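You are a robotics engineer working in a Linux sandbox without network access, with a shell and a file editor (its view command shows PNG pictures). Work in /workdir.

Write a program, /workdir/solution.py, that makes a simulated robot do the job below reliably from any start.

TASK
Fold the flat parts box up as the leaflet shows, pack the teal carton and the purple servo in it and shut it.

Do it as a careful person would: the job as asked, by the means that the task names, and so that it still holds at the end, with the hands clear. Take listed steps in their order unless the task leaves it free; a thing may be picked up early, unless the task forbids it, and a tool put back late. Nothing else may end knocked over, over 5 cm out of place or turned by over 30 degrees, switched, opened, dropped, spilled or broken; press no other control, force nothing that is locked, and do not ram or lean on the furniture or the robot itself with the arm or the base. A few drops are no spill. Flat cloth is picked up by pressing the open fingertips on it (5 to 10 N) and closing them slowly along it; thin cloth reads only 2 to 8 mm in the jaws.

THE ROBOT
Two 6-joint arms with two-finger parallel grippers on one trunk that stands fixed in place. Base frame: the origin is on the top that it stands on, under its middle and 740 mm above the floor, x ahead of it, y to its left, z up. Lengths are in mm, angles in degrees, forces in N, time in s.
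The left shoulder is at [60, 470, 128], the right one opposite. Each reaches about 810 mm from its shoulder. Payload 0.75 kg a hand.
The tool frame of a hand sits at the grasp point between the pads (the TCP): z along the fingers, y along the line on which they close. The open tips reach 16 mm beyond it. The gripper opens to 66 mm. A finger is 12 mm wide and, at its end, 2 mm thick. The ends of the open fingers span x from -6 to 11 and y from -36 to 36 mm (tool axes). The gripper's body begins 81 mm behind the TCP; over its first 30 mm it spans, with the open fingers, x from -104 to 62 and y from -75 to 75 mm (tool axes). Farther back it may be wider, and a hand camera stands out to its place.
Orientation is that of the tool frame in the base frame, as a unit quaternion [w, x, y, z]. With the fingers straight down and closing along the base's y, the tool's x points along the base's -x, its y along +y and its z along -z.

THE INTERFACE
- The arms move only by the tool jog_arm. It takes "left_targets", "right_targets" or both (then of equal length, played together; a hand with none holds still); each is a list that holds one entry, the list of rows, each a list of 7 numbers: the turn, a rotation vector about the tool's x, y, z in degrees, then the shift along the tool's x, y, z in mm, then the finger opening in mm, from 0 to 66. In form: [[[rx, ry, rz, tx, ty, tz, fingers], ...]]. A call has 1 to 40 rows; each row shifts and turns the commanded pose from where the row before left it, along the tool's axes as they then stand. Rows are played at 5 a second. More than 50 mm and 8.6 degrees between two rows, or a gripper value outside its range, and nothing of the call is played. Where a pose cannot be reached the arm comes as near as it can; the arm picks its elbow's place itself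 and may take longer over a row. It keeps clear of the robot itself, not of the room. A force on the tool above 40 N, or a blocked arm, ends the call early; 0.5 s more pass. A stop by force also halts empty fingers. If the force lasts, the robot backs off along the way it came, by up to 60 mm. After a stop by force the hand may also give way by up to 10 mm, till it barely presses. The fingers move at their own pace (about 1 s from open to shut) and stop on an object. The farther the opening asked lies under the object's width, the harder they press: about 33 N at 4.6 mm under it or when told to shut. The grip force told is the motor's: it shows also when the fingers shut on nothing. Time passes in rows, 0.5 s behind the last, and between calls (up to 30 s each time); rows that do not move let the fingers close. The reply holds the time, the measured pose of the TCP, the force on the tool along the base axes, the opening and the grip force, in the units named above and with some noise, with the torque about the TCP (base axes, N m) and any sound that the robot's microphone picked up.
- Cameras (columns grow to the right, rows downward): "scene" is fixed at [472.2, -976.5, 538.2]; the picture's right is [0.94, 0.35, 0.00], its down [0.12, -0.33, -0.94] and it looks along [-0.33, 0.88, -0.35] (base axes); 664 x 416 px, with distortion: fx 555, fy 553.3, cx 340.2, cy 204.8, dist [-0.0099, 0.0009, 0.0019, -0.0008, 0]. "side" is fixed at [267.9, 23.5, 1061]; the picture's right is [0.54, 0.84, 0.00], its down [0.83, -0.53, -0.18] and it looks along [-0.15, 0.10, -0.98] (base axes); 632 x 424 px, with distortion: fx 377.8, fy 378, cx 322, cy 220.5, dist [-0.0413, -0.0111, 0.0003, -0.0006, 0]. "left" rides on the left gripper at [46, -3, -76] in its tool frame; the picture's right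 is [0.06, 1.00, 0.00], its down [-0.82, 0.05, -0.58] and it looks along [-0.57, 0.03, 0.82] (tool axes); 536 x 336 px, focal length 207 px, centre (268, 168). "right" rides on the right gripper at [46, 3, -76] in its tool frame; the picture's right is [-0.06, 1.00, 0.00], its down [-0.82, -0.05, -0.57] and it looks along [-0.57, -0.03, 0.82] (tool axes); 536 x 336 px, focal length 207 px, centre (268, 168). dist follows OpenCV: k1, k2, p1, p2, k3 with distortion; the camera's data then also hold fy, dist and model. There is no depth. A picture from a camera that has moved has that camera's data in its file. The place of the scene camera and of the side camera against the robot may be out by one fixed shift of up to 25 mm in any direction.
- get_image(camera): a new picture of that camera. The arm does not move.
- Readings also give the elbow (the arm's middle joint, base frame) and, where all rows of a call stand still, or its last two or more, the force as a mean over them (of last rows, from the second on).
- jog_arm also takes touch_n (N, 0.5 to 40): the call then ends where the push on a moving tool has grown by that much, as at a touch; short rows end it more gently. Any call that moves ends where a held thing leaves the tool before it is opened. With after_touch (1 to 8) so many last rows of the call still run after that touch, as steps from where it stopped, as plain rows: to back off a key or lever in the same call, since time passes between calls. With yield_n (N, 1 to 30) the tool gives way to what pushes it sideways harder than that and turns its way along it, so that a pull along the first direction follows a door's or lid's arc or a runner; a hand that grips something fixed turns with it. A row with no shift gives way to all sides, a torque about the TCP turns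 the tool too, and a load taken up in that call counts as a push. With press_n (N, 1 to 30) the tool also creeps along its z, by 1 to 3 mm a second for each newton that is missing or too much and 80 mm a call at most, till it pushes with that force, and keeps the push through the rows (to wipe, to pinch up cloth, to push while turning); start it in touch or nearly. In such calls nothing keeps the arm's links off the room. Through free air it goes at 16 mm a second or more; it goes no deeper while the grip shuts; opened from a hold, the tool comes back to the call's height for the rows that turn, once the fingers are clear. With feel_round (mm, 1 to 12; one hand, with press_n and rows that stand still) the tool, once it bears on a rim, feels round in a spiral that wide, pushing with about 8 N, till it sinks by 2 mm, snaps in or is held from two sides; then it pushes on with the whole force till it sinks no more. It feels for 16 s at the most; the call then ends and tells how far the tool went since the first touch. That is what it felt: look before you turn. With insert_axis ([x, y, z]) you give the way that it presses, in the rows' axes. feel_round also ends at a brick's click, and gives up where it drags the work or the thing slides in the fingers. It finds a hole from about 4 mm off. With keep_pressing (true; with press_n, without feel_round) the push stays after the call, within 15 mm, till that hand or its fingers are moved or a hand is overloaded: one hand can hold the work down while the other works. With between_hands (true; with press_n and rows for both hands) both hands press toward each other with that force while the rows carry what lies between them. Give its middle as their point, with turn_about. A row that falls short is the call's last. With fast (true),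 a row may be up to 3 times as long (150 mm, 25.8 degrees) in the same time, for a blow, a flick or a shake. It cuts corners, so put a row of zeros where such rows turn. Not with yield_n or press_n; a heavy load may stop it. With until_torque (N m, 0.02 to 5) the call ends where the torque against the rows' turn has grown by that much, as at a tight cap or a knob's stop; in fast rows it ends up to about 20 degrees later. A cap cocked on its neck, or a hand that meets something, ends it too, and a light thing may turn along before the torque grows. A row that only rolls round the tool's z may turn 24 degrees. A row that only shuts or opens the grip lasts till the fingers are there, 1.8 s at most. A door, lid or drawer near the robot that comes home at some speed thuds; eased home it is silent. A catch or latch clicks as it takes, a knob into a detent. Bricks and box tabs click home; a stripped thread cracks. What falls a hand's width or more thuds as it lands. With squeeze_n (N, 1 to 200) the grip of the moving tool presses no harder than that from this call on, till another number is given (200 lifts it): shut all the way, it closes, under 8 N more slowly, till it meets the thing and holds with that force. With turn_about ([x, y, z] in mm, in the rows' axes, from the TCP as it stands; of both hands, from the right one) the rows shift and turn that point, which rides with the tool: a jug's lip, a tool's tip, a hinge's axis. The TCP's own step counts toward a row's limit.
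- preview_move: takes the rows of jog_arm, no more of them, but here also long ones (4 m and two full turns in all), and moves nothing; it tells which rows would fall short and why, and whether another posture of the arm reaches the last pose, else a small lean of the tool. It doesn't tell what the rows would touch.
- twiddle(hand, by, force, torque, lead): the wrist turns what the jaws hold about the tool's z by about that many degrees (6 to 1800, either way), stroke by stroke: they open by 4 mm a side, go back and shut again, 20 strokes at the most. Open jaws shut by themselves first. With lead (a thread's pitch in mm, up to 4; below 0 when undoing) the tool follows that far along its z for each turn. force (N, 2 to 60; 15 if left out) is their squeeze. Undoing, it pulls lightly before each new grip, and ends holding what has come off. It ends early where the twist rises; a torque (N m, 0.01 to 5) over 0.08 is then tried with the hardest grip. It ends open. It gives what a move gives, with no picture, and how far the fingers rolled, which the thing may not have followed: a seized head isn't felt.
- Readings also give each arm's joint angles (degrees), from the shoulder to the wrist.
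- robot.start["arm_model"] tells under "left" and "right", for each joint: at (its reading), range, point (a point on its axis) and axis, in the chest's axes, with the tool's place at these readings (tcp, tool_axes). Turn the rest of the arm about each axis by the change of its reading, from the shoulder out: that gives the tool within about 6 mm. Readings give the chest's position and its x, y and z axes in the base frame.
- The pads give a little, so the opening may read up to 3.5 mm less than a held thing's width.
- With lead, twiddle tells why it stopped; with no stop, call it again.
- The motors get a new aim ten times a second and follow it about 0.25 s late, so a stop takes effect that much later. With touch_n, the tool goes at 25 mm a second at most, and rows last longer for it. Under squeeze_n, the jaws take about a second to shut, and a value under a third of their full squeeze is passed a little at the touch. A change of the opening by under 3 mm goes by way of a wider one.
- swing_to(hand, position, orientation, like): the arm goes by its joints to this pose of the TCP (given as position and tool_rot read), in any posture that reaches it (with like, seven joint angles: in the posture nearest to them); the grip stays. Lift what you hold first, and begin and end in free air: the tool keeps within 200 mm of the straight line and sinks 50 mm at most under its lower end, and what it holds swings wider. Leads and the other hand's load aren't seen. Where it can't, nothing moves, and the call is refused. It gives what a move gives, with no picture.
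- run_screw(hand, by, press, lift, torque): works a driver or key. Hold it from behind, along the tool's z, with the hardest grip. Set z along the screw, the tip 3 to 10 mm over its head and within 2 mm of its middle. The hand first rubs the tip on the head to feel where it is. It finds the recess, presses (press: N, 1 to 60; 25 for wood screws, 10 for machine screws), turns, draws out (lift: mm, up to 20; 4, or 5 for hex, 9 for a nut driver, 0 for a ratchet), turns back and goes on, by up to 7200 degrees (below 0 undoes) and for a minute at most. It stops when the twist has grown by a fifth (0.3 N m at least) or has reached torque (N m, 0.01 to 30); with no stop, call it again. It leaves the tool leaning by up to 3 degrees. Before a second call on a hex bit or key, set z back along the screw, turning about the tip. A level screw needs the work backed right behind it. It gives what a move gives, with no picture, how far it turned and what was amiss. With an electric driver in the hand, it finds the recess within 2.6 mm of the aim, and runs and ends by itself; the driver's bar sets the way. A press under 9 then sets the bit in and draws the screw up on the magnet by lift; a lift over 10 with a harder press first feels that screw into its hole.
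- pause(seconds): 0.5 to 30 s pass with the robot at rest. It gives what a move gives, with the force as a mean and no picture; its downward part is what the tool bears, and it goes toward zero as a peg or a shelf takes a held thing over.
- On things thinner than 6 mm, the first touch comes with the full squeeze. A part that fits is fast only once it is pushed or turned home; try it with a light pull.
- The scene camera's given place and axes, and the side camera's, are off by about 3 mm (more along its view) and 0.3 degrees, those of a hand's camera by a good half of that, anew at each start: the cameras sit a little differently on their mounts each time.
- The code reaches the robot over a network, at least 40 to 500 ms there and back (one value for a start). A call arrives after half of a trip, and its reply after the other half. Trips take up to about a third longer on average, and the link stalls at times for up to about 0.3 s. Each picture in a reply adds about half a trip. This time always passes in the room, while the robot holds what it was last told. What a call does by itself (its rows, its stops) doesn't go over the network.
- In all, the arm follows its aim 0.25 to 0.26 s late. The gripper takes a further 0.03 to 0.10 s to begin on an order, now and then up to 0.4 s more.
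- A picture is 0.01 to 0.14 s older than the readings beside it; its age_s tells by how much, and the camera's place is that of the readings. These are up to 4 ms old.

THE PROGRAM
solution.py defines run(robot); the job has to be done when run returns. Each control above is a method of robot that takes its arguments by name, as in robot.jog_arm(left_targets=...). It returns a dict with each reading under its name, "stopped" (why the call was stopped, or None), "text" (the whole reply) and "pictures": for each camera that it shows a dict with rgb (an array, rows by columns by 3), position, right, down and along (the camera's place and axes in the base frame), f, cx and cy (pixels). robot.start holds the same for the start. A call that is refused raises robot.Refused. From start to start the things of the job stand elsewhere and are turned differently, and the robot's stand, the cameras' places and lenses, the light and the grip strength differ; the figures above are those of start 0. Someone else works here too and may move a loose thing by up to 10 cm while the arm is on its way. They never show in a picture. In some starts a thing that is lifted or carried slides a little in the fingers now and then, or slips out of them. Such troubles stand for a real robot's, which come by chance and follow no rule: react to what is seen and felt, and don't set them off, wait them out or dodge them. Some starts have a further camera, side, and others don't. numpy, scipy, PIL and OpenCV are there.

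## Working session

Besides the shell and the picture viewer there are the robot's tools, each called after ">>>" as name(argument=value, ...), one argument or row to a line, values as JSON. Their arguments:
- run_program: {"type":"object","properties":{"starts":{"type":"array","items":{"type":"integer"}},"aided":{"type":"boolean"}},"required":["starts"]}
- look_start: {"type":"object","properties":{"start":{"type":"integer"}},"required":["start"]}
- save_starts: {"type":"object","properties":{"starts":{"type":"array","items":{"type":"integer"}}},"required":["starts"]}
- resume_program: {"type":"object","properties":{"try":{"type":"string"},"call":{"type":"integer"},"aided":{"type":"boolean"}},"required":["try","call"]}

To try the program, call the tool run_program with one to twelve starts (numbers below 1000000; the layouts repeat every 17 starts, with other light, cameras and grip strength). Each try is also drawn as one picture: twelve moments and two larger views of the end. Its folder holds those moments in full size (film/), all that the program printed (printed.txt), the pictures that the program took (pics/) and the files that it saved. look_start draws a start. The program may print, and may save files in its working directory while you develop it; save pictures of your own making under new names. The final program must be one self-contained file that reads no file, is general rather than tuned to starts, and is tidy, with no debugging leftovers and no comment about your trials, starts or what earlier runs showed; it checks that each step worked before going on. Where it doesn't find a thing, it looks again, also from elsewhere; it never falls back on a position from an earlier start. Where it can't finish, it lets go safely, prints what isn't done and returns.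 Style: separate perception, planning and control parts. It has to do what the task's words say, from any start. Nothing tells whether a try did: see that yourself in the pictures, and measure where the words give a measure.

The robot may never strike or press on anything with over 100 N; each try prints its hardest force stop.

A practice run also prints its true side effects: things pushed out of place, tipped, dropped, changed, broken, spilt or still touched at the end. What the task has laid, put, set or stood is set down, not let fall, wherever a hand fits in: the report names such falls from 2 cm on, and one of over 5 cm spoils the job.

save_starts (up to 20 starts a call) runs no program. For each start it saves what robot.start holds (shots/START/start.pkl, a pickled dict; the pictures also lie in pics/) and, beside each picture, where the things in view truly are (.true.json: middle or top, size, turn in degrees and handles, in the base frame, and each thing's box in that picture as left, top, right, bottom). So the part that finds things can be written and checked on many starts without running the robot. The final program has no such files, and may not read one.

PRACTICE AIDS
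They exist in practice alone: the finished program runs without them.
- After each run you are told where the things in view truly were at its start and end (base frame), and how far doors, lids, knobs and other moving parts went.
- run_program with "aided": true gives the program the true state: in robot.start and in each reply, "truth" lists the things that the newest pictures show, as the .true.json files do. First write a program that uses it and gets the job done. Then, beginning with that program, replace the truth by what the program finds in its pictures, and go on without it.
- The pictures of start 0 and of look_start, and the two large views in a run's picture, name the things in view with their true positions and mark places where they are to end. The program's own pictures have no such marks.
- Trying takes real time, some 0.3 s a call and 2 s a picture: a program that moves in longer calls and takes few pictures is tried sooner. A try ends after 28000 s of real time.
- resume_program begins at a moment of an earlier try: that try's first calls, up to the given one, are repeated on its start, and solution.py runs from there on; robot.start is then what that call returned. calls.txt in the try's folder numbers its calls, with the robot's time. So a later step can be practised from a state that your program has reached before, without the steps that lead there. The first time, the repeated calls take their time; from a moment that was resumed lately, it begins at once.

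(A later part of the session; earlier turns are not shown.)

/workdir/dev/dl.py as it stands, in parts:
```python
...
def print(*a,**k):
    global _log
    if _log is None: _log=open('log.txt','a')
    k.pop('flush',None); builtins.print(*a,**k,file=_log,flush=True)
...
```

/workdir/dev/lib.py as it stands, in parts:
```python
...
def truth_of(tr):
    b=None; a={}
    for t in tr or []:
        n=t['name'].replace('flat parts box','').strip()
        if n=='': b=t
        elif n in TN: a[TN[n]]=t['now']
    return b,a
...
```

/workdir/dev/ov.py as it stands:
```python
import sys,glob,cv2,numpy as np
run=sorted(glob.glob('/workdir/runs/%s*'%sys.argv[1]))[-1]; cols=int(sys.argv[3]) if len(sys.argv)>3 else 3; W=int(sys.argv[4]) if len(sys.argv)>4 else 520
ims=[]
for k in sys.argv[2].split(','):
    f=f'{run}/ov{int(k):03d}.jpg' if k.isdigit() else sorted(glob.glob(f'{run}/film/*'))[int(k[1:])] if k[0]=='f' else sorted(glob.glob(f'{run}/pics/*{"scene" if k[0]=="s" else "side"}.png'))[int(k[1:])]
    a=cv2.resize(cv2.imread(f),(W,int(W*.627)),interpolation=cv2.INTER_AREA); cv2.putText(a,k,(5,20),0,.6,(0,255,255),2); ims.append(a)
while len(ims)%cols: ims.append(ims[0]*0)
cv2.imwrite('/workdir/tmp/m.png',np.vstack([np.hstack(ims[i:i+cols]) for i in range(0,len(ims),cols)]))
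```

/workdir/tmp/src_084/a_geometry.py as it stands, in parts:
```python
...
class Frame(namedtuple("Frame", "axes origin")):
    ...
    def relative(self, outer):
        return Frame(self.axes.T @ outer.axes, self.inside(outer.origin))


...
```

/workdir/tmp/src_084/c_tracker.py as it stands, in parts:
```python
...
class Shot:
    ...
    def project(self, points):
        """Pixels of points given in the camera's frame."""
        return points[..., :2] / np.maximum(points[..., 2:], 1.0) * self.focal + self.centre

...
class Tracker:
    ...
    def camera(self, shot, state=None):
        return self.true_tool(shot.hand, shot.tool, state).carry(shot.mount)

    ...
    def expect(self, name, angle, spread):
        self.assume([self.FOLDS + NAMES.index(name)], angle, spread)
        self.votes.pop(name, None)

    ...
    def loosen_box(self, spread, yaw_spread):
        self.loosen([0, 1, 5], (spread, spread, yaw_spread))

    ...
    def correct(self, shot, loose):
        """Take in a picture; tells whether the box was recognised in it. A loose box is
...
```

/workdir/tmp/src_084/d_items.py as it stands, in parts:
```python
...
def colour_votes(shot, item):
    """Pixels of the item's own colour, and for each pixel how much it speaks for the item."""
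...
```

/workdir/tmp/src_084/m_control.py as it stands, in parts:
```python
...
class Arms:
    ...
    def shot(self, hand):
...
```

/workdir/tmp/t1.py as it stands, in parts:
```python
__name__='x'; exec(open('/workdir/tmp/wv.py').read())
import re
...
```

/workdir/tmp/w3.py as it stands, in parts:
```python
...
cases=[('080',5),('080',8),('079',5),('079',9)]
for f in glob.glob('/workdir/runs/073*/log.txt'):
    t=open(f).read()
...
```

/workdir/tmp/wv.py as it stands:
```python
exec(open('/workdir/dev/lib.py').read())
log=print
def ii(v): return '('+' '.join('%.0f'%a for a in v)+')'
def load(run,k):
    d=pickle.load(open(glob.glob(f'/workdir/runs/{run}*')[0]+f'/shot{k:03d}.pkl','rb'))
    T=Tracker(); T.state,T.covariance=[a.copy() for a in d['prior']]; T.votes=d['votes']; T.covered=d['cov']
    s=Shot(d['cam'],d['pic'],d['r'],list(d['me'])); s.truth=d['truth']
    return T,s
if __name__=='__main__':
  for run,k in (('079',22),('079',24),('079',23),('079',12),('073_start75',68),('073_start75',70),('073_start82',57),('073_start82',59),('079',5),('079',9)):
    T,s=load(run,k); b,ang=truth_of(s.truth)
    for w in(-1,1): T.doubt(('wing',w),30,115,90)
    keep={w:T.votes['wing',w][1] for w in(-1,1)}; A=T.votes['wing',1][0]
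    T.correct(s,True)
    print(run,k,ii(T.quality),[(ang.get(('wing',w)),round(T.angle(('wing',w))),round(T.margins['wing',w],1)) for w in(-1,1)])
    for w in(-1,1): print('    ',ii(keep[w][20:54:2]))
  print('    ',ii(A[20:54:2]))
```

```bash
cd /workdir; cat > tmp/cs.py <<'E'
__name__='x'; exec(open('tmp/wv.py').read())
import re
def count(shot,camera):
    corners = np.array([(x, y, z) for x in (-75, 75) for y in (-70, 70) for z in (0, 25)], float)
    inside = np.zeros(shot.free.shape, np.uint8)
    cv2.fillConvexPoly(inside, cv2.convexHull(shot.project(camera.inside(corners)).clip(-500, 1000).astype(np.int32)), 1)
    return [int((colour_votes(shot, item)[0] & inside).sum()) for item in (CARTON, SERVO)]
R=[]
for r in sorted(glob.glob('runs/0[678]*')):
    try: t=open(r+'/log.txt').read()
    except: continue
    if '== tuck_flap' not in t: continue
    for k in re.findall(r'  C(\d+)',t[t.index('== tuck_flap'):]):
        try: T,s=load(r[5:],int(k))
        except Exception as e: continue
        b,a=truth_of(s.truth)
        R.append((round(a.get('lid',-1)),round(a.get('back',-1)),round(a.get('flap',-1)),count(s,T.box().relative(T.camera(s))),r[5:8]+'/'+r[14:]+'/'+k))
print('; '.join(' '.join(map(str,x)) for x in sorted(R)))
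E
python3 tmp/cs.py; grep -h -A3 "^488" runs/084_start94/calls.txt | cut -c1-300
```

```text
14 0 -18 [1280, 585] 081/82/27; 15 0 -18 [1765, 771] 081/82/29; 16 1 -18 [1677, 742] 081/82/31; 17 3 -18 [2097, 1016] 081/82/33; 35 -1 -13 [0, 0] 084/109/77; 45 -1 46 [1308, 691] 084/94/78; 46 44 -13 [0, 0] 084/109/76; 47 60 -12 [763, 634] 084/109/74; 56 82 49 [1183, 736] 082/87/62; 56 87 68 [709, 332] 084/100/65; 56 90 67 [562, 281] 084/86/68; 57 90 68 [549, 643] 084/102/75; 58 88 46 [743, 436] 084/94/77; 58 88 72 [825, 422] 084/94/82; 58 88 79 [664, 668] 084/102/77; 59 88 58 [237, 472] 080/82/28; 60 83 54 [969, 507] 082/87/64; 60 84 54 [990, 1002] 082/90/66; 60 90 70 [580, 336] 084/103/78; 61 84 54 [1684, 824] 082/88/86; 61 86 68 [782, 456] 084/111/91; 62 85 55 [1097, 529] 082/95/70; 62 87 73 [949, 497] 084/103/80; 63 84 67 [384, 487] 080/82/31; 63 84 67 [486, 526] 080/82/30; 63 84 67 [595, 552] 080/82/29; 64 85 55 [1170, 413] 082/92/70; 64 86 52 [923, 756] 082/91/92; 78 86 94 [0, 0] 082/95/72; 80 87 94 [0, 0] 082/87/66; 80 87 94 [0, 0] 082/91/94; 80 87 94 [0, 0] 082/92/72; 80 89 96 [0, 0] 084/94/84; 81 87 94 [0, 0] 082/88/92; 81 87 94 [0, 0] 084/102/79; 81 87 94 [0, 0] 084/103/82; 81 87 94 [0, 0] 084/86/70; 82 87 94 [0, 0] 082/90/72; 82 87 94 [0, 0] 084/111/93; 82 90 96 [0, 0] 084/94/95; 83 87 93 [0, 0] 084/94/86; 83 87 94 [0, 0] 084/100/67; 84 -1 93 [0, 0] 084/94/89; 84 87 93 [0, 0] 084/94/88; 89 90 91 [0, 0] 084/94/97; 90 88 89 [0, 0] 082/88/93; 91 88 89 [0, 0] 082/92/73; 91 88 89 [0, 0] 082/95/73; 91 88 89 [0, 0] 084/103/83; 91 88 89 [0, 0] 084/94/98; 92 88 88 [0, 0] 084/102/80; 92 88 88 [0, 0] 084/102/82; 93 88 87 [0, 0] 084/100/71; 93 88 87 [0, 0] 084/102/81; 93 88 87 [0, 0] 084/111/94; 94 88 -1 [0, 0] 082/87/67; 94 88 86 [0, 0] 082/90/73; 94 88 86 [0, 0] 082/91/95; 94 88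 86 [0, 0] 084/100/72; 94 88 86 [0, 0] 084/86/71
488 799.2 s jog_arm
489 799.4 s get_image
490 806.1 s pause
491 807.0 s jog_arm
```

```bash
cd /workdir; W=130 dev/C 084_start109 raise_back | grep -v "^#[0-9]\|choose" | sed -n '1,/== pack/p' | grep ">"; for r in runs/08[24]*; do echo $r; grep ">steer" $r/log.txt | sed 's/  */ /g; s/ w[-+]=[-0-9/]*//g' | cut -c1-110 | tail -2;  grep ">survey" $r/log.txt | sed 's/  */ /g' | cut -c1-62 | tail -1; done
```

```text
 >steer_1871 t563 back=30 lid=1 flap=32 (4 276 114) F(-1 -1 0) g2/30 lean(-0 24) T(167 -30 1 179 0)
 >steer_1874 t571 back=40 lid=71 flap=-5 (3 84 182) F(4 10 -3) g2/30 lean(-0 -18) T(168 -31 1 180 0)
 >steer_1878 t579 back=90 lid=21 flap=-19 (0 17 214) F(3 19 -15) g2/30 lean(-0 -10) T(169 -32 11 180 7)
 >twist_1935 t606 lid=42 flap=-32 w-=131 (-63 104 156) F(-4 -6 5) g2/30 lean(-1 8) T(171 -33 2 -180 0)
 >hem_wi1952 t628 lid=43 flap=0 w-=159 (-46 135 153) F(-6 -6 1) g19/1 lean(0 8) T(169 -34 2 179 0)
 >twist_1935 t652 lid=31 flap=-33 w+=126 (60 128 155) F(-4 -6 3) g2/30 lean(1 18) T(166 -35 2 177 0)
 >hem_wi1952 t679 lid=40 flap=-7 w+=157 (50 155 148) F(-0 1 1) g15/1 lean(-1 19) T(168 -34 1 179 0)
 >survey1991 t699 lid=35 flap=-12 w-=94 w+=91 (0 -38 205) F(1 -6 -2) g66/0 lean(-2 -37) T(166 -26 2 179 0)
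runs/082_start86
 >steer_1828 t762 back=15 lid=-14 (1 84 179) F(2 10 -4) g0/26 lean(-0 -17) T(163 -39 2 -180 0)
 >steer_1831 t770 back=15 lid=-14 (-2 13 222) F(1 13 -7) g0/26 lean(0 -8) T(163 -39 2 -180 0)
runs/082_start87
 >steer_1828 t498 back=16 lid=95 flap=-5 (-5 85 186) F(3 10 -1) g2/33 lean(-1 -17) T(158 -27 1 177 0)
 >steer_1831 t506 back=90 lid=27 flap=-19 (-7 16 222) F(5 20 -14) g2/33 lean(-1 -8) T(158 -27 3 177 1)
 >survey1933 t634 lid=49 flap=2 w-=93 w+=94 (6 -38 207) F(3 -8
runs/082_start88
 >steer_1828 t793 back=20 lid=90 flap=-4 (-4 85 184) F(2 10 -1) g2/30 lean(-0 -17) T(158 -28 1 178 0)
 >steer_1831 t801 back=90 lid=24 flap=-17 (-6 16 222) F(3 20 -15) g2/30 lean(0 -9) T(158 -28 4 178 2)
 >survey1933 t941 lid=45 flap=2 w-=93 w+=96 (4 -38 209) F(1 -8
runs/082_start90
 >steer_1828 t532 back=21 lid=90 flap=-4 (5 86 185) F(-1 10 -2) g2/30 lean(1 -16) T(150 21 1 3 0)
 >steer_1831 t540 back=90 lid=25 flap=-17 (6 18 220) F(-2 21 -14) g2/29 lean(1 -8) T(151 21 4 3 2)
 >survey1933 t668 lid=48 flap=-4 w-=95 w+=94 (-3 -41 208) F(-3
runs/082_start91
 >steer_1828 t738 back=19 lid=90 flap=-2 (1 86 186) F(-3 11 -2) g2/33 lean(0 -16) T(161 31 1 2 0)
 >steer_1831 t746 back=90 lid=25 flap=-16 (2 17 221) F(-4 20 -16) g2/32 lean(0 -8) T(162 31 3 1 1)
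 >survey1933 t869 lid=48 flap=-3 w-=94 w+=95 (1 -34 206) F(-3 
runs/082_start92
 >steer_1828 t555 back=19 lid=92 flap=-5 (1 85 182) F(4 10 -3) g2/23 lean(-0 -18) T(159 -26 1 179 0)
 >steer_1831 t563 back=90 lid=27 flap=-18 (-1 15 217) F(4 19 -15) g2/22 lean(0 -10) T(159 -26 3 179 1)
 >survey1933 t694 lid=49 flap=2 w-=93 w+=93 (1 -39 206) F(1 -9
runs/082_start94
 >steer_1828 t771 back=10 lid=99 flap=-2 (-3 87 182) F(2 11 -2) g2/26 lean(0 -18) T(157 -24 2 -178 0)
 >steer_1831 t778 back=86 lid=33 flap=-19 (-3 16 221) F(0 12 -6) g2/26 lean(0 -9) T(157 -25 2 -178 0)
 >survey1933 t964 lid=58 flap=-0 w-=96 w+=86 (-4 -40 205) F(-1
runs/082_start95
 >steer_1828 t572 back=19 lid=91 flap=-3 (-20 85 181) F(4 7 -1) g2/33 lean(-0 -19) T(165 -37 1 -178 0)
 >steer_1831 t580 back=90 lid=26 flap=-19 (-20 15 216) F(7 17 -14) g2/32 lean(-1 -10) T(165 -38 2 -178 1)
 >survey1933 t707 lid=46 flap=3 w-=94 w+=94 (-1 -42 206) F(1 -
runs/084_start100
 >steer_1874 t485 back=20 lid=84 flap=8 (-18 84 181) F(4 9 0) g2/25 lean(-1 -18) T(174 -38 1 -178 0)
 >steer_1878 t493 back=90 lid=21 flap=-8 (-17 13 217) F(7 17 -15) g2/24 lean(-1 -9) T(176 -39 3 -177 1)
 >survey1991 t616 lid=38 flap=1 w-=92 w+=94 (-1 -39 204) F(1 -
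runs/084_start102
 >steer_1874 t594 back=32 lid=77 flap=-2 (-1 85 186) F(-4 11 -2) g2/33 lean(0 -16) T(168 30 1 1 0)
 >steer_1878 t601 back=90 lid=20 flap=-15 (0 17 221) F(-5 19 -14) g2/33 lean(0 -8) T(171 31 9 0 5)
 >survey1991 t742 lid=35 flap=1 w-=95 w+=92 (-2 -42 214) F(-2 
runs/084_start103
 >steer_1874 t566 lid=76 flap=2 (-40 83 179) F(5 10 -1) g2/33 lean(-0 -18) T(172 -36 1 -180 0)
 >steer_1878 t573 back=90 lid=19 flap=-13 (-42 14 214) F(3 11 -9) g2/33 lean(-0 -10) T(173 -37 7 -179 4)
 >survey1991 t748 lid=39 flap=4 w-=94 w+=98 (-3 -37 208) F(3 -
runs/084_start109
 >steer_1874 t571 back=40 lid=71 flap=-5 (3 84 182) F(4 10 -3) g2/30 lean(-0 -18) T(168 -31 1 180 0)
 >steer_1878 t579 back=90 lid=21 flap=-19 (0 17 214) F(3 19 -15) g2/30 lean(-0 -10) T(169 -32 11 180 7)
 >survey1991 t699 lid=35 flap=-12 w-=94 w+=91 (0 -38 205) F(1 
runs/084_start110
runs/084_start111
 >steer_1874 t687 back=25 lid=86 flap=-2 (1 85 182) F(4 8 -1) g2/31 lean(-0 -19) T(166 -27 1 -179 0)
 >steer_1878 t695 back=90 lid=25 flap=-17 (0 16 216) F(4 19 -14) g2/31 lean(0 -10) T(168 -28 5 -179 3)
 >survey1991 t818 lid=44 flap=1 w-=94 w+=94 (-0 -41 205) F(3 -
runs/084_start86
 >steer_1874 t605 back=36 lid=73 flap=-0 (1 83 178) F(4 10 -2) g2/34 lean(0 -18) T(173 -33 1 180 0)
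 >steer_1878 t613 back=90 lid=20 flap=-16 (-1 12 211) F(4 18 -12) g2/33 lean(-0 -10) T(174 -35 9 -180 6)
 >survey1991 t751 lid=37 flap=3 w-=92 w+=92 (-4 -41 210) F(1 -
runs/084_start94
 >steer_1874 t580 back=29 lid=82 flap=-2 (2 85 183) F(3 11 -3) g2/26 lean(0 -18) T(168 -24 1 -179 0)
 >steer_1878 t588 back=90 lid=23 flap=-16 (1 16 217) F(5 21 -14) g2/26 lean(-0 -9) T(169 -25 6 -179 4)
 >survey1991 t712 lid=42 flap=1 w-=92 w+=92 (-0 -40 206) F(1 -
```

```bash
cd /workdir; cat > tmp/bk.py <<'E'
import json,glob,numpy as np
for s in range(17):
    seen={}
    for f in glob.glob(f'shots/{s}/pics/*.true.json'):
        d=json.load(open(f)); d=d if isinstance(d,list) else d.get('things',d)
        for t in d: seen[t['name']]=t
    out=[]
    for n,t in seen.items():
        if any(w in n for w in('box','carton','servo')) and 'blue' not in n: continue
        c=t.get('centre') or t.get('top'); 
        if c is None or 'size' not in t: continue
        a=np.radians(t.get('yaw',0)); R=np.array([[np.cos(a),-np.sin(a)],[np.sin(a),np.cos(a)]])
        P=np.array([R@(np.array(t['size'][:2])*[i,j]/2)+c[:2] for i in(-1,1) for j in(-1,1)])
        lo,hi=P.min(0),P.max(0)
        if lo[0]<330 and hi[0]>40 and lo[1]<330 and hi[1]>-330 and c[2]>-5 and t['size'][0]<600: out.append(f"{n[:14]} x{lo[0]:.0f}..{hi[0]:.0f} y{lo[1]:.0f}..{hi[1]:.0f} h{t['size'][2]:.0f}")
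    print(s,'; '.join(out))
E
python3 tmp/bk.py
```

```text
0 
1 white basket x215..435 y170..460 h60
2 white basket x215..435 y120..410 h60
3 white basket x215..435 y70..360 h60
4 white basket x215..435 y120..410 h60
5 
6 
7 white basket x215..435 y120..410 h60
8 white basket x215..435 y120..410 h60
9 white basket x215..435 y70..360 h60
10 white basket x215..435 y120..410 h60
11 white basket x165..385 y70..360 h60
12 white basket x215..435 y120..410 h60
13 white basket x215..435 y120..410 h60
14 
15 white basket x215..435 y120..410 h60
16 white basket x215..435 y120..410 h60
```

```bash
cd /workdir; W=150 dev/C 084_start110 fold_front_ears | grep -v "choose" | sed -n '/== fold_front /,$p'; sed -n '/def raise_front_wall/,$p' src/r_fold.py
```

```text
== fold_front call 317 t499
 L54r 33/99 (201 -200 181) T(193 -195 -178)
 >grip_s1585 t516 front=-0 top=0 inner=0 (95 29 23) F(1 1 3) g2/33 lean(-1 11) T(192 -196 2 -179 0)
 carried (1 -12 21)
 L55l 43/107 (160 -189 180) T(153 -183 -180)
 L56l 43/97 (160 -188 180) T(153 -182 -180)
 >raise_1620 t537 front=28 top=11 inner=10 (-2 -133 60) F(2 -14 -2) g66/0 lean(-0 -25) T(152 -180 2 -180 0)
 >raise_1622 t544 front=91 top=17 inner=11 (-4 -41 96) F(4 -22 -1) g66/0 lean(-0 -25) T(152 -180 2 -180 0)
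 L57l 54/104 (162 -184 181) T(152 -180 -180) front=48/48[16] top=6/7
== advance call 345 t547
 carried (1 -11 29)
== tuck_inner_wall call 355 t564
 L59l 77/150 (161 -123 181) T(153 -116 -180)
 >tip_in1690 t584 front=90 top=66 inner=13 (-2 -63 66) F(1 -15 1) g51/0 lean(0 -17) T(153 -116 2 -180 0)
 >tip_in1693 t590 front=87 top=76 inner=67 (3 -71 29) F(1 -7 3) g38/1 lean(0 -8) T(153 -116 2 -180 0)
 >close_1716 t594 front=88 top=78 inner=74 (1 -71 19) F(1 -4 3) g38/1 lean(-0 -0) T(153 -116 2 -180 0)
 >pinch_1704 t596 front=90 top=69 inner=111 (-0 -80 18) F(-1 3 11) g8/24 lean(-0 1) T(153 -117 2 179 0)
 >close_1721 t598 front=90 top=69 inner=111 (-0 -80 18) F(0 -11 6) g8/24 lean(-0 1) T(153 -118 2 179 0)
 C60l (164 -121 181) T(153 -117 179) front=52/51 top=44/36 inner=64/69
 L61l 48/105 (163 -121 181) T(153 -117 179) front=52/51 top=44/36 inner=64/70
 >tip_in1690 t625 front=91 top=44 inner=64 (-10 -56 53) F(0 -29 8) g50/7 lean(0 -13) T(157 -122 2 176 0)
 >tip_in1693 t631 front=86 top=58 inner=83 (5 -68 32) F(0 0 4) g39/0 lean(0 -9) T(156 -122 2 176 0)
 >close_1716 t635 front=88 top=64 inner=93 (1 -73 18) F(2 -16 0) g39/1 lean(-0 0) T(156 -121 2 176 0)
 >pinch_1704 t637 front=90 top=66 inner=114 (0 -78 14) F(-2 11 5) g8/31 lean(-0 1) T(156 -121 2 176 0)
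 >close_1721 t639 front=90 top=66 inner=114 (0 -78 14) F(-1 2 2) g9/7 lean(-0 1) T(156 -121 2 176 0)
 C62l (167 -119 181) T(154 -118 178) front=52/51 top=44/36 inner=67/70
 L63l 48/106 (166 -119 181) T(154 -118 178) top=44/36 inner=67/70
 >tip_in1690 t665 front=91 top=44 inner=67 (-11 -55 53) F(3 -29 8) g50/7 lean(0 -13) T(158 -124 2 175 0)
 >tip_in1693 t671 front=75 top=5 inner=115 (3 -65 37) F(0 -4 11) g50/30 lean(0 -9) T(157 -124 2 175 0)
 >close_1716 t675 front=79 top=3 inner=118 (2 -63 29) F(1 -7 31) g47/32 lean(1 -4) T(157 -123 1 175 0)
 >pinch_1704 t678 front=80 top=3 inner=118 (7 -69 27) F(-3 22 3) g47/32 lean(0 -1) T(155 -119 2 177 0)
 >pinch_1709 t680 front=82 top=3 inner=121 (7 -66 23) F(2 -5 6) g45/32 lean(-0 -2) T(155 -120 2 177 0)
 >pinch_1709 t681 front=80 top=3 inner=119 (7 -65 23) F(-0 6 10) g46/33 lean(-0 -8) T(155 -120 2 177 0)
 >pinch_1709 t684 front=87 top=2 inner=122 (5 -64 21) F(5 -26 0) g45/31 lean(-1 4) T(157 -121 2 176 0)
 >pinch_1709 t686 front=80 top=6 inner=116 (5 -63 20) F(-2 15 5) g45/33 lean(-0 -6) T(157 -121 2 176 0)
 >pinch_1709 t688 front=82 top=2 inner=122 (5 -65 21) F(4 -22 0) g44/29 lean(-0 1) T(156 -121 3 176 1)
 >close_1716 t692 front=83 top=9 inner=118 (5 -66 15) F(0 19 16) g43/26 lean(-0 -2) T(157 -119 2 177 0)
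 >pinch_1704 t694 front=84 top=8 inner=120 (6 -68 14) F(-3 26 4) g42/29 lean(-0 -1) T(157 -117 2 178 0)
 >pinch_1709 t696 front=84 top=8 inner=120 (6 -67 13) F(1 4 11) g42/31 lean(-0 -3) T(157 -117 2 178 0)
 >pinch_1709 t697 front=83 top=13 inner=115 (7 -66 10) F(1 9 9) g45/33 lean(-0 -8) T(157 -117 2 178 0)
 >pinch_1709 t700 front=87 top=4 inner=126 (1 -65 10) F(3 -25 0) g39/28 lean(-0 4) T(159 -121 3 176 1)
 >pinch_1709 t702 front=84 top=15 inner=116 (2 -65 5) F(-2 15 -0) g43/33 lean(0 -6) T(160 -118 2 178 0)
 >pinch_1709 t704 front=85 top=16 inner=116 (2 -67 9) F(3 -25 -0) g40/30 lean(-0 0) T(161 -118 4 177 2)
 C64l (172 -116 181) T(159 -117 178) front=52/51 top=20/30 inner=74/66
 L65l 49/106 (171 -116 182) T(159 -117 178) top=20/30 inner=74/66
 >tip_in1690 t728 front=90 top=26 inner=76 (-8 -55 52) F(2 -25 7) g50/4 lean(-0 -14) T(161 -122 2 176 0)
 >tip_in1693 t733 front=78 top=1 inner=119 (2 -65 39) F(-3 7 9) g50/28 lean(1 -10) T(159 -121 2 177 0)
 !491 stopped in row 2 (left hand): the force on the tool passed i
#491 close_double_wall1715 F (3 -64 25) lag(0 0 0) F(-2 16 1) g46 q(79 39 67 -1 73 76) stopped in row 2 (left hand): the force on the tool passed its 
 >close_1716 t737 front=80 top=4 inner=119 (3 -64 25) F(-2 16 1) g46/22 lean(1 -4) T(159 -119 2 178 0)
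 >pinch_1704 t739 front=81 top=4 inner=119 (6 -71 32) F(-2 25 -0) g46/32 lean(0 -1) T(158 -112 5 180 2)
 >pinch_1709 t741 front=81 top=4 inner=120 (2 -64 26) F(-2 16 -1) g46/32 lean(0 -4) T(160 -119 3 178 1)
 >pinch_1709 t742 front=79 top=3 inner=118 (2 -64 26) F(-2 16 0) g47/33 lean(0 -9) T(160 -120 3 178 1)
 >pinch_1709 t745 front=80 top=0 inner=122 (-3 -61 40) F(2 -24 -0) g46/33 lean(0 2) T(163 -120 9 176 5)
 >pinch_1709 t747 front=78 top=1 inner=120 (1 -63 27) F(-3 18 0) g47/33 lean(0 -7) T(161 -121 3 177 1)
 >pinch_1709 t749 front=79 top=1 inner=120 (-1 -63 37) F(4 -24 0) g46/33 lean(0 -2) T(162 -120 8 177 4)
 >close_1716 t754 front=80 top=2 inner=120 (-1 -61 23) F(-2 8 30) g46/31 lean(1 -5) T(161 -122 2 177 0)
 >pinch_1704 t756 front=81 top=2 inner=121 (5 -72 29) F(-2 26 -0) g45/29 lean(-0 -1) T(159 -111 6 180 2)
 >pinch_1709 t758 front=81 top=2 inner=121 (2 -64 22) F(-3 19 -0) g45/30 lean(-0 -4) T(160 -119 3 178 1)
 >pinch_1709 t759 front=78 top=2 inner=118 (3 -64 23) F(-2 17 0) g46/33 lean(-0 -9) T(160 -119 3 178 1)
 >pinch_1709 t762 front=80 top=2 inner=120 (-1 -63 36) F(4 -23 -0) g45/30 lean(0 3) T(162 -119 10 177 5)
 >pinch_1709 t764 front=78 top=2 inner=119 (2 -63 23) F(-3 19 0) g46/31 lean(0 -7) T(161 -121 4 178 1)
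 >pinch_1709 t766 front=79 top=2 inner=119 (-1 -63 35) F(3 -23 -0) g46/31 lean(0 -1) T(162 -119 10 177 4)
 C66l (174 -114 181) T(160 -118 177) front=52/58 top=15/25 inner=74/62
UNFINISHED the tabs of the inner wall are not home
 peek scene ('(160 -118 7 177)', 4) inner=74 top=15 front=52 back=4 w+=1
    def raise_front_wall(self, attempt):
        """The near hand lifts the box, so that a far fingertip gets under the inner wall's
        edge. That finger curls the inner wall and pushes the front wall up."""
        hand, arms, tracker = self.far, self.arms, self.tracker

        def finger(y, z, lean=26):
            return self.at((0, y, z), self.across(hand, -lean), OPEN, -Y)

        def under_wall(front, curl):
            return finger(*self.on_panel("inner", (0, 19 - INNER_EDGE, 0), front=front, top=curl / 2, inner=curl / 2)[1:])

        self.carry_box(self.station(160, 190))
        self.hover(hand, lambda: finger(-190, 90, 10), height=90)
        self.hover(hand, lambda: finger(-INNER_EDGE - 14, 45), height=60)
        arms.settle(hand, finger(-INNER_EDGE - 14, 8), tolerance=3)
        arms.move(self.near, [arms.shifted(self.near, Z * 42), STILL], step=10)
        arms.follow(hand, [finger(4 - INNER_EDGE, 4), finger(12 + 2 * attempt - INNER_EDGE, 4)])
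        arms.move(self.near, [arms.shifted(self.near, -Z * 42), STILL], step=10)
        arms.move(hand, [finger(14 - INNER_EDGE, 10), under_wall(0, 35), under_wall(3, 52), under_wall(10, 64)], step=4)
        self.dev(hand)
        arms.move(hand, [under_wall(a, 66) for a in (20, 30, 40, 50, 60, 70, 77)] + [STILL] * 10, step=6)
        self.dev(hand)
        arms.move(hand, [under_wall(70, 50), finger(-150, 100, 20), finger(-160, 130, 20), STILL], step=20)
        tracker.loosen_box(4, 2)
        tracker.expect("top", 7, 6)
        tracker.expect("inner", 3, 4)
        tracker.doubt("front", -2, 95, 45)
        return self.measure(hand, "front", [self.view(hand, 0, -150, 140, -10)]) > 30

    def fold_front(self):
        self.arms.travel(self.far, self.at((0, -190, 130), self.across(self.far, -10), OPEN))
        self.insist(self.near, "the box cannot be taken by its side", self.grip_side)
        self.insist(self.far, "the front wall does not rise", self.raise_front_wall, attempts=4)

    def set_side(self, s, attempt):
        """Creases stick: a side that was pushed out stays up again once it is pushed back."""
        hand, arms = self.far, self.arms

        def finger(x, z, opening=50):
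            return self.at((s * x, -35, z), self.axes(hand, s * 8, -20), opening, s * X)

        self.hover(hand, lambda: finger(120, 95, OPEN), height=95)
        arms.move(hand, [finger(120, 80), finger(120, 44)], step=20)
        arms.settle(hand, finger(118, 42), tolerance=4)
        arms.move(hand, [finger(81, 46), STILL, STILL, finger(116, 42), finger(120, 95, OPEN)], step=8)
        self.tracker.expect(("side", s), 89, 3)
        return True

    def advance(self):
        self.arms.travel(self.far, self.at((0, -215, 130), self.across(self.far, -20), OPEN))
        self.carry_box(self.station(160, 125))
        self.insist(self.far, "a side does not stand", self.set_side, int(self.lane))

    def astride(self, y, z, lean, opening=56):
        """The far hand's inner fingertip at this point, with the outer one behind it."""
        return self.at((0, y, z), self.across(self.far, -lean), opening, Y)

    def on_inner_wall(self, slope):
        """Astride the double wall, with the inner wall at this angle from the front wall."""
        y, z = -76 + 37 * sin(slope), 61 - 37 * cos(slope)
        return self.astride(y, z, np.interp(slope, (35, 90, 180), (8, 16, 25)), np.interp(slope, (35, 80), (38, 52)))

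    def tip_inner_wall(self):
        """Right the front wall and turn the inner wall down into the tray."""
        hand, arms, tracker = self.far, self.arms, self.tracker

        def by_edge(back, up, opening):
            _, y, z = self.on_panel("inner", (0, -INNER_EDGE - 4, 0))
            return self.astride(y - back, z + up, 30, opening)

        def behind_wall(angle):
            return self.astride(-WALL_Y - 92 * cos(angle), 92 * sin(angle), 30, 16 if angle < 65 else 50)

        def on_front(angle, out=0, up=0):
            _, y, z = self.on_panel("front", (0, -WALL_Y - 46, 0), front=angle)
            return self.at((0, y - out, z + up), self.across(hand, -30), OPEN, -Y)

        if tracker.angle("top") + tracker.angle("inner") < 70:
            self.hover(hand, lambda: by_edge(10, 30, OPEN), height=135)
            arms.settle(hand, by_edge(18, 10, 16), tolerance=4)
            arms.follow(hand, [by_edge(16, -12, 16), by_edge(8, -26, 16)]
                        + [behind_wall(a) for a in np.linspace(min(tracker.angle("front") + 8, 70), 75, 3)]
                        + [self.on_inner_wall(slope) for slope in (190, 160, 130, 105)])
        else:
            self.hover(hand, lambda: on_front(tracker.angle("front"), 22, 60), height=135)
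            arms.settle(hand, on_front(tracker.angle("front"), 18, 14), tolerance=4)
            arms.follow(hand, [on_front(tracker.angle("front"), 14, 0)]
                        + [on_front(a) for a in np.linspace(tracker.angle("front"), 90, 4)]
                        + [self.astride(-27, 66, 22, 52), self.astride(-30, 54, 15, 48)])
        self.dev(hand)
        arms.follow(hand, [self.astride(-38, 54, 15, 46)] + [self.on_inner_wall(slope) for slope in (62, 48, 36)],
                    most=(8, 10, 24))
        self.dev(hand)

    def pinch_double_wall(self, z):
        """Squeeze the two walls together. Rocking the hand lifts the tabs over the floor."""
        hand, arms = self.far, self.arms

        def pinch(lean, opening=0, gap=None):
            y = -WALL_Y - BOARD / 2 + (gap or arms.opening(hand)) / 2
            return self.at((0, y, z), self.across(hand, -lean), opening)

        arms.move(hand, [pinch(0, gap, gap) for gap in (30, 26, 22, 18)] + [pinch(0, 0, 14), STILL])
        self.dev(hand)
        for lean in (5, 10, -3, 8, 1):
            if arms.opening(hand) < 9.2:
                break
            arms.move(hand, [pinch(lean), STILL], turn_step=3)
            self.dev(hand)
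        return arms.opening(hand) < 11.5

    def close_double_wall(self):
        hand, arms = self.far, self.arms
        for z in (20, 5):
            arms.follow(hand, [self.astride(-53, z + 8, 3, 38)] + [self.astride(-53, z, 0, 38)] * 2, most=(8, 6, 30))
            self.dev(hand)
            if self.tip(hand)[2] > 40:
                return False
            if self.pinch_double_wall(self.tip(hand)[2]):
                arms.move(hand, [STILL, Pose(None, 0), STILL], squeeze_n=5)
                self.dev(hand)
                arms.relax(hand)
                arms.move(hand, [Pose(None, 30)], squeeze_n=200)
                return True
        return False

    def wall_is_shut(self, likely):
        """Look whether the double wall has stayed shut or has sprung open again."""
        tracker = self.tracker
        tracker.loosen_box(5, 2)
        tracker.covered = [("ear", s, -1) for s in (-1, 1)]
        self.arms.travel(self.far, self.view(self.far, 0, -75, 125, -8)(), height=125)
        shut = [{"front": (90, 1), "top": (80, 1), "inner": (100, 1)}] if likely else []
        tracker.choose(self.arms.shot(self.far), shut + [{"front": (50, 5), "top": (35, 8), "inner": (68, 6)},
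                                                         {"front": (50, 5), "top": (56, 6), "inner": (48, 12)}])
        return tracker.angle("front") > 80

    def seat_tabs(self):
        """Press on the wall's top until both tabs have clicked into the floor."""
        hand, arms = self.far, self.arms
        for x in (0, 22, -22):
            if arms.clicks >= 2:
                break
            self.hover(hand, self.view(hand, x, -75, 110, -8), height=110)
            arms.settle(hand, self.view(hand, x, -75, 70, -8)(), tolerance=4)
            for newtons in (8, 16, 22):
                if arms.clicks < 2:
                    arms.press(hand, newtons, [STILL] * 8, arms.downward(hand))
            self.dev(hand)
            arms.lift(hand, 130)
        return arms.clicks >= 2

    def roll_inner_wall(self, attempt):
        self.tip_inner_wall()
        closed = self.close_double_wall()
        self.arms.move(self.far, [Pose(None, 46), STILL])
        self.arms.lift(self.far, 125, OPEN)
        return self.wall_is_shut(closed) and self.seat_tabs()

    def tuck_inner_wall(self):
        self.arms.clicks = 0
        self.insist(self.far, "the tabs of the inner wall are not home", self.roll_inner_wall, attempts=4)
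```

```bash
cd /workdir; for r in runs/07[3-9]* runs/08*; do [ -f $r/log.txt ] && grep -q "== tuck_inner" $r/log.txt && { echo $r; sed -n '/== tuck_inner/,/== tip_tray/p' $r/log.txt | grep ">pinch\|>close\|  C\|SOUND\|>seat" | sed 's/  */ /g; s/ T(.*)//; s/lean.*//; s/front=//; s/ t[0-9]* / /; s/ [es][-+][-+]*=[-0-9]*//g; s/SOUND.*/CLICK/' | cut -c1-70| head -7 | tail -6 | tr '\n' ';'; echo; }; done
```

```text
runs/073_start68
 >close_1694 90 top=98 inner=48 (-2 -73 24) F(-3 -9 3) g39 ; >close_1697 90 top=98 inner=54 (1 -71 16) F(-4 -11 2) g35 ; >close_1697 90 top=97 inner=58 (3 -71 6) F(-2 -4 6) g34 ; >close_1697 89 top=94 inner=53 (2 -70 6) F(-1 -9 7) g38 ; >close_1701 88 top=76 inner=76 (-1 -75 6) F(2 18 -0) g34 ; >close_1704 88 top=76 inner=76 (-1 -76 6) F(-0 8 1) g34 ;
runs/073_start69
 >close_1694 89 top=97 inner=48 (2 -73 25) F(2 -9 5) g38 ; >close_1697 89 top=97 inner=56 (0 -70 14) F(2 -11 3) g35 ; >close_1697 89 top=97 inner=58 (-0 -70 5) F(2 -12 1) g35 ; >close_1697 89 top=97 inner=58 (-0 -70 5) F(0 0 2) g35 ; >close_1701 90 top=71 inner=109 (-1 -80 5) F(-3 12 1) g8 ; >close_1704 90 top=71 inner=109 (-1 -81 5) F(-2 10 2) g8 ;
runs/073_start71
 >close_1694 89 top=98 inner=44 (3 -77 28) F(4 -21 10) g40 ; >close_1697 89 top=96 inner=48 (1 -77 21) F(-3 18 0) g48 ; >close_1697 87 top=80 inner=62 (-1 -72 15) F(1 -14 4) g43 ; >close_1697 88 top=78 inner=71 (-1 -73 11) F(3 -24 12) g36 ; >close_1701 88 top=77 inner=74 (2 -79 11) F(-4 20 -1) g35 ; >close_1704 88 top=77 inner=75 (3 -80 11) F(-3 21 -1) g35 ;
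runs/073_start75
 >close_1694 90 top=97 inner=48 (-0 -75 22) F(1 -7 3) g43 ; >close_1697 90 top=98 inner=53 (-1 -74 17) F(3 -24 5) g35 ; >close_1697 90 top=98 inner=54 (-3 -73 9) F(3 -30 10) g36 ; >close_1697 90 top=98 inner=54 (-3 -72 9) F(2 -20 16) g36 ; >close_1701 90 top=72 inner=108 (-5 -85 9) F(-0 -10 3) g8 ; >close_1704 90 top=75 inner=105 (-5 -85 9) F(-2 4 6) g9 ;
runs/073_start76
 >close_1694 89 top=97 inner=53 (2 -75 24) F(1 -10 3) g38 ; >close_1697 89 top=97 inner=56 (1 -70 16) F(2 -12 3) g34 ; >close_1697 89 top=97 inner=57 (0 -70 8) F(3 -14 4) g34 ; >close_1697 89 top=97 inner=57 (-0 -70 8) F(2 -18 9) g34 ; >close_1701 89 top=74 inner=97 (-0 -77 8) F(-0 6 8) g17 ; >close_1704 89 top=74 inner=98 (-0 -78 8) F(-2 13 8) g17 ;
runs/073_start77
 >close_1694 90 top=97 inner=57 (1 -75 22) F(3 -11 2) g38 ; >close_1697 90 top=97 inner=60 (-0 -72 16) F(2 -13 2) g35 ; >close_1697 90 top=97 inner=61 (-1 -70 6) F(3 -14 1) g35 ; >close_1697 90 top=97 inner=61 (-1 -70 5) F(-0 -1 3) g35 ; >close_1701 89 top=75 inner=96 (1 -77 5) F(-2 16 7) g18 ; >close_1704 89 top=73 inner=99 (1 -78 5) F(-1 11 5) g17 ;
runs/073_start79
 >close_1694 90 top=98 inner=50 (2 -74 24) F(2 -13 3) g38 ; >close_1697 89 top=97 inner=57 (1 -72 13) F(2 -11 -0) g44 ; >close_1697 89 top=96 inner=55 (1 -71 9) F(4 -16 1) g35 ; >close_1697 89 top=96 inner=56 (0 -70 6) F(3 -18 7) g36 ; >close_1701 89 top=88 inner=76 (-0 -76 6) F(-1 9 2) g24 ; >close_1704 89 top=88 inner=76 (-0 -76 6) F(-2 20 5) g24 ;
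runs/073_start82
 >close_1694 89 top=97 inner=55 (-2 -75 22) F(-2 -12 2) g38 ; >close_1697 89 top=97 inner=57 (0 -71 15) F(-2 -14 2) g34 ; >close_1697 89 top=97 inner=60 (0 -71 7) F(-2 -14 1) g34 ; >close_1697 89 top=97 inner=59 (1 -70 5) F(-2 -15 1) g34 ; >close_1701 90 top=71 inner=109 (2 -80 5) F(2 12 10) g8 ; >close_1704 90 top=71 inner=109 (2 -80 5) F(1 11 9) g8 ;
runs/076_start77
 >pinch_1696 89 top=92 inner=70 (-4 -69 19) F(-2 12 -3) g22 ; >pinch_1701 89 top=84 inner=82 (-5 -70 20) F(-3 8 5) g19 ; >pinch_1701 89 top=81 inner=86 (-5 -71 21) F(-2 5 6) g18 ; >pinch_1701 90 top=79 inner=88 (-4 -70 23) F(3 -22 -2) g18 ; >pinch_1701 90 top=70 inner=106 (-5 -72 24) F(-2 2 10) g12 ; >pinch_1701 90 top=69 inner=106 (-5 -73 24) F(2 -20 -3) g12 ;
runs/077_start77

runs/082_start86
 >pinch_1695 89 top=84 inner=82 (1 -73 17) F(-2 13 6) g19/29 ; >pinch_1700 90 top=71 inner=103 (1 -76 18) F(-0 2 10) g13/31 ; >pinch_1700 90 top=70 inner=109 (1 -76 18) F(-1 9 6) g12/33 ; >pinch_1700 90 top=74 inner=106 (1 -78 17) F(2 -18 2) g9/23 ; >close_1712 90 top=75 inner=106 (1 -78 17) F(3 -17 2) g9/23 ; C44l (159 -128 180) 90/90 top=78/80 inner=101/100;
runs/082_start87
 >pinch_1695 89 top=86 inner=78 (-4 -76 21) F(-3 13 5) g21/27 ; >pinch_1700 90 top=72 inner=102 (-5 -78 22) F(-2 4 9) g14/30 ; >pinch_1700 90 top=70 inner=109 (-5 -80 22) F(-4 10 9) g11/32 ; CLICK; >pinch_1700 90 top=80 inner=100 (-5 -82 22) F(3 -22 1) g8/24 ; >close_1712 90 top=80 inner=100 (-5 -82 22) F(2 -21 0) g8/24 ;
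runs/082_start88
 >pinch_1695 89 top=86 inner=79 (-3 -75 21) F(-3 7 0) g21/25 ; >pinch_1700 89 top=73 inner=100 (-4 -77 21) F(-3 5 6) g14/27 ; >pinch_1700 90 top=70 inner=108 (-4 -78 20) F(-5 11 6) g11/30 ; >pinch_1700 90 top=76 inner=104 (-4 -81 22) F(2 -22 -1) g8/24 ; >close_1712 90 top=77 inner=104 (-4 -81 22) F(2 -17 -0) g9/6 ; CLICK;
runs/082_start90
 >pinch_1695 89 top=92 inner=71 (4 -75 23) F(3 16 2) g22/25 ; >pinch_1700 89 top=77 inner=93 (5 -76 24) F(3 6 8) g16/26 ; >pinch_1700 90 top=70 inner=108 (5 -78 23) F(3 11 7) g11/28 ; >pinch_1700 90 top=73 inner=107 (4 -81 25) F(-2 -20 -0) g9/22 ; >close_1712 90 top=74 inner=106 (4 -81 25) F(-2 -18 -0) g9/7 ; C40r (159 119 -0) 90/89 top=78/80 inner=101/100;
runs/082_start91
 >pinch_1695 89 top=80 inner=87 (2 -74 21) F(4 17 2) g18/30 ; >pinch_1700 90 top=70 inner=109 (2 -77 21) F(2 6 6) g10/32 ; >close_1712 90 top=69 inner=109 (2 -77 21) F(2 6 5) g10/6 ; C61r (165 122 -0) 90/89 top=70/80 inner=109/100; >seat_t1740 90 top=69 inner=108 (-1 -75 64) F(1 2 25) g66/0 ; >seat_t1740 90 top=70 inner=108 (23 -74 64) F(0 3 27) g66/0 ;
runs/082_start92
 >pinch_1695 89 top=88 inner=77 (4 -71 19) F(-1 8 1) g21/21 ; >pinch_1700 89 top=77 inner=92 (4 -73 19) F(-1 8 7) g17/19 ; >pinch_1700 89 top=73 inner=100 (4 -74 19) F(1 12 5) g15/15 ; >pinch_1700 90 top=71 inner=109 (3 -77 21) F(3 -17 2) g9/14 ; >close_1712 90 top=71 inner=109 (3 -77 21) F(3 -16 2) g9/14 ; C44l (160 -124 182) 90/90 top=78/80 inner=102/100;
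runs/082_start94
 >pinch_1695 89 top=85 inner=81 (3 -73 16) F(-2 14 6) g20/23 ; >pinch_1700 89 top=74 inner=98 (3 -75 17) F(-1 6 11) g15/19 ; >pinch_1700 90 top=71 inner=103 (3 -75 17) F(-1 12 8) g14/17 ; >pinch_1700 90 top=76 inner=104 (3 -78 16) F(4 -14 1) g8/23 ; >close_1712 90 top=78 inner=102 (3 -78 16) F(2 -13 1) g9/7 ; CLICK;
runs/082_start95
 >pinch_1695 90 top=83 inner=82 (1 -76 17) F(-1 9 6) g21/29 ; >pinch_1700 90 top=71 inner=102 (1 -78 18) F(1 -9 7) g14/31 ; >pinch_1700 90 top=70 inner=109 (1 -80 17) F(-2 6 9) g11/32 ; >close_1712 90 top=71 inner=108 (1 -79 17) F(-0 -1 5) g12/7 ; C35l (160 -125 181) 90/90 top=70/80 inner=109/100; >seat_t1740 90 top=69 inner=108 (0 -76 60) F(-1 3 26) g66/0 ;
runs/084_start100
 >pinch_1704 89 top=87 inner=78 (1 -73 15) F(-4 22 5) g20/20 ; >pinch_1709 89 top=75 inner=96 (1 -75 16) F(-1 9 10) g15/25 ; >pinch_1709 90 top=70 inner=109 (-0 -76 17) F(-3 11 9) g11/23 ; >pinch_1709 90 top=72 inner=109 (2 -79 16) F(4 -14 2) g9/17 ; >close_1721 90 top=72 inner=108 (2 -79 16) F(3 -13 1) g9/17 ; C37l (158 -126 179) 90/90 top=76/80 inner=103/100;
runs/084_start102
 >pinch_1704 89 top=83 inner=83 (3 -75 21) F(1 4 0) g19/29 ; >pinch_1709 90 top=70 inner=105 (4 -77 21) F(2 5 6) g12/32 ; >pinch_1709 90 top=69 inner=109 (4 -79 20) F(3 10 7) g11/33 ; >pinch_1709 90 top=78 inner=102 (4 -80 22) F(-3 -22 -1) g9/25 ; >close_1721 90 top=78 inner=102 (4 -80 22) F(-2 -16 -1) g10/7 ; C49r (160 122 1) 90/90 top=79/80 inner=100/100;
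runs/084_start103
 >pinch_1704 90 top=81 inner=85 (1 -73 17) F(-2 8 7) g19/26 ; >pinch_1709 90 top=69 inner=107 (1 -76 17) F(0 -3 11) g11/27 ; >pinch_1709 90 top=71 inner=109 (0 -77 17) F(-1 11 9) g10/33 ; CLICK; >pinch_1709 90 top=81 inner=99 (1 -78 16) F(2 -16 1) g9/33 ; >close_1721 90 top=81 inner=99 (1 -78 16) F(1 -8 1) g9/7 ;
runs/084_start109
 >pinch_1704 89 top=87 inner=78 (1 -73 18) F(-2 16 4) g21/26 ; >pinch_1709 89 top=74 inner=98 (1 -76 19) F(0 3 9) g15/30 ; >pinch_1709 90 top=70 inner=109 (1 -77 19) F(0 2 5) g11/30 ; >pinch_1709 90 top=76 inner=104 (0 -78 18) F(2 -18 0) g8/25 ; >close_1721 90 top=77 inner=104 (0 -78 18) F(2 -18 0) g9/6 ; C48l (160 -125 183) 90/90 top=79/80 inner=100/100;
runs/084_start110
 >pinch_1704 90 top=69 inner=111 (-0 -80 18) F(-1 3 11) g8/24 ; >close_1721 90 top=69 inner=111 (-0 -80 18) F(0 -11 6) g8/24 ; C60l (164 -121 181) 52/51 top=44/36 inner=64/69; >close_1716 88 top=64 inner=93 (1 -73 18) F(2 -16 0) g39/1 ; >pinch_1704 90 top=66 inner=114 (0 -78 14) F(-2 11 5) g8/31 ; >close_1721 90 top=66 inner=114 (0 -78 14) F(-1 2 2) g9/7 ;
runs/084_start111
 >pinch_1704 89 top=84 inner=82 (2 -71 18) F(-2 20 3) g19/23 ; >pinch_1709 90 top=70 inner=109 (2 -75 19) F(1 -3 5) g10/27 ; >pinch_1709 90 top=72 inner=107 (1 -75 19) F(-4 20 6) g12/31 ; CLICK; >pinch_1709 90 top=80 inner=100 (3 -78 18) F(3 -14 -0) g8/23 ; >close_1721 90 top=80 inner=100 (3 -78 18) F(2 -6 1) g9/7 ;
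runs/084_start86
 >pinch_1704 89 top=79 inner=89 (2 -73 18) F(-0 5 5) g18/30 ; >pinch_1709 90 top=70 inner=106 (1 -76 18) F(0 0 12) g11/29 ; >pinch_1709 90 top=70 inner=108 (1 -76 17) F(-2 13 7) g11/32 ; >pinch_1709 90 top=76 inner=105 (1 -78 17) F(3 -15 1) g8/33 ; >close_1721 90 top=77 inner=104 (1 -78 17) F(3 -15 2) g9/8 ; C42l (161 -126 180) 90/90 top=78/80 inner=101/100;
runs/084_start94
 >pinch_1704 89 top=87 inner=78 (1 -73 17) F(-2 17 5) g20/22 ; >pinch_1709 89 top=73 inner=99 (1 -75 18) F(1 6 10) g14/23 ; >pinch_1709 90 top=70 inner=108 (0 -77 18) F(-1 8 7) g12/16 ; >pinch_1709 90 top=78 inner=102 (2 -79 17) F(3 -14 1) g8/26 ; >close_1721 90 top=80 inner=101 (2 -80 17) F(3 -13 0) g10/6 ; C51l (156 -122 181) 90/89 top=80/80 inner=99/100;
```

```bash
cd /workdir; grep "#488\|#491" runs/084_start94/log.txt; grep -h "twist_flap.*q(" runs/0[678]*/log.txt | cut -c1-230 | grep -v "force on\|blocked" | head; cat src/a_geometry.py | sed -n 15,91p
```

```text
#488 twist_flap2057 F (-2 155 184) lag(0 0 0) F(-4 13 -0) g2 q(76 25 86 87 8 -1)  left hand out of reach, approached as far as the arm can: row 7 (row 7: the arm can't take that pose from this
#491 twist_flap2061 F (-3 155 188) lag(0 0 0) F(-2 8 -1) g2 q(76 24 87 97 8 -11)  left hand out of reach, approached as far as the arm can: row 1 (row 1: the arm can't take that pose from this
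#597 twist_flap1998 F (-3 -118 191) lag(0 0 0) F(0 10 1) g66 q(76 -24 138 -161 -8 176)  left hand out of reach, approached as far as the arm can: row 11 (row 11: joint 6 at its end (1 is at the shou
#598 twist_flap1998 F (-3 -126 191) lag(0 0 0) F(1 9 -0) g66 q(76 -26 139 -164 -8 175)  left hand out of reach, approached as far as the arm can: row 1 (row 1: joint 6 at its end (1 is at the should
#430 twist_flap2061 F (2 150 178) lag(0 0 0) F(-1 2 -0) g2 q(76 24 88 84 8 4)  left hand out of reach, approached as far as the arm can: row 6 (row 6: the arm can't take that pose from this
#517 twist_flap2051 F (-0 133 262) lag(0 0 0) F(2 -11 -3) g66 q(77 45 17 6 81 79)  left hand out of reach, approached as far as the arm can: row 9 (row 9: the arm is stretched; short by 4.0 mm 
#509 twist_flap2051 F (-2 144 250) lag(0 0 0) F(2 -12 -5) g66 q(78 46 18 8 82 76)  left hand out of reach, approached as far as the arm can: row 10 (row 10: the arm is stretched; short by 10.0 
#511 twist_flap2052 F (-0 182 208) lag(0 0 0) F(0 -3 2) g66 q(79 54 12 8 76 76)  left hand out of reach, approached as far as the arm can: row 4 (row 4: the arm is stretched; short by 10.0 mm
#488 twist_flap2057 F (-2 155 184) lag(0 0 0) F(-4 13 -0) g2 q(76 25 86 87 8 -1)  left hand out of reach, approached as far as the arm can: row 7 (row 7: the arm can't take that pose from this
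#491 twist_flap2061 F (-3 155 188) lag(0 0 0) F(-2 8 -1) g2 q(76 24 87 97 8 -11)  left hand out of reach, approached as far as the arm can: row 1 (row 1: the arm can't take that pose from this
#640 twist_flap2066 F (-28 -17 157) lag(0 0 0) F(3 -9 11) g46 q(66 32 124 160 92 -88) stopped in row 2 (right hand): the held thing left the tool; the comma hardest press of base, trunk or arm so far: 41 N
# ======================================================================================

X, Y, Z = np.eye(3)
HANDS = ("left", "right")
TIP = 15.5  # from the TCP to the fingertips
OPEN = 66.0


class Unfinished(Exception):
    """A step of the job cannot be done."""


class Snag(Unfinished):
    """One attempt at a step went wrong; another may do."""


def vec(*values):
    return np.array(values, float)


def norm(v):
    return float(np.linalg.norm(v))


def unit(v):
    return np.asarray(v, float) / np.linalg.norm(v)


def sin(degrees):
    return np.sin(np.radians(degrees))


def cos(degrees):
    return np.cos(np.radians(degrees))


def heading(v):
    return float(np.degrees(np.arctan2(v[1], v[0])))


def wrap(degrees, period=360.0):
    return (degrees + period / 2) % period - period / 2


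def turn(rotation_vector):
    """The rotation matrix of a rotation vector in degrees."""
    return cv2.Rodrigues(np.radians(np.asarray(rotation_vector, float)))[0]


def rotation_vector(matrix):
    return Rotation.from_matrix(matrix).as_rotvec(degrees=True)


class Frame(namedtuple("Frame", "axes origin")):
    """A rigid placement; calling it maps points from inside it to outside."""

    def __call__(self, points):
        return np.asarray(points, float) @ self.axes.T + self.origin

    def inside(self, points):
        return (np.asarray(points, float) - self.origin) @ self.axes

    def carry(self, inner):
        return Frame(self.axes @ inner.axes, self(inner.origin))

    def relative(self, outer):
        return Frame(self.axes.T @ outer.axes, self.inside(outer.origin))


BASE = Frame(np.eye(3), np.zeros(3))


def tool_frame(reading, hand):
    w, x, y, z = reading[hand + "_tool_rot"]
    return Frame(Rotation.from_quat([x, y, z, w]).as_matrix(), vec(*reading[hand + "_position"]))
```

```bash
cd /workdir; cat > tmp/t1.py <<'E'
__name__='x'; exec(open('tmp/wv.py').read())
for run,k in (('084_start109',73),('084_start109',74),('084_start109',76),('084_start109',77),('084_start109',82),('084_start94',78),('084_start109',71),('081',27)):
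    T,s=load(run,k); b,a=truth_of(s.truth)
    T.votes={}; T.covered=[('ear',-1,-1),('ear',1,-1),'back']; T.expect('back',30,.1); T.expect('lid',30,.1); T.expect('flap',0,.1)
    T.loosen_box(10,3)
    ok=T.correct(s,True)
    print(run,k,ok,ii(T.quality),ii(T.state[[0,1,5]]),ii([*b['centre'][:2],b['yaw']]))
E
python3 tmp/t1.py; python3 dev/ov.py 084_start109 71,73,74,77 2 600
```

```text
084_start109 73 True (41 77) (178 40 175) (179 40 176)
084_start109 74 True (38 75) (179 38 178) (184 40 178)
084_start109 76 False (14 155) (178 -67 178) (196 59 171)
084_start109 77 False (0 158) (176 -87 174) (196 59 171)
084_start109 82 True (30 142) (178 -83 175) (202 77 171)
084_start94 78 True (61 130) (178 -24 183) (179 -24 -178)
084_start109 71 True (68 126) (166 -21 179) (166 -29 179)
081 27 True (72 148) (161 -13 -0) (157 -19 3)
```

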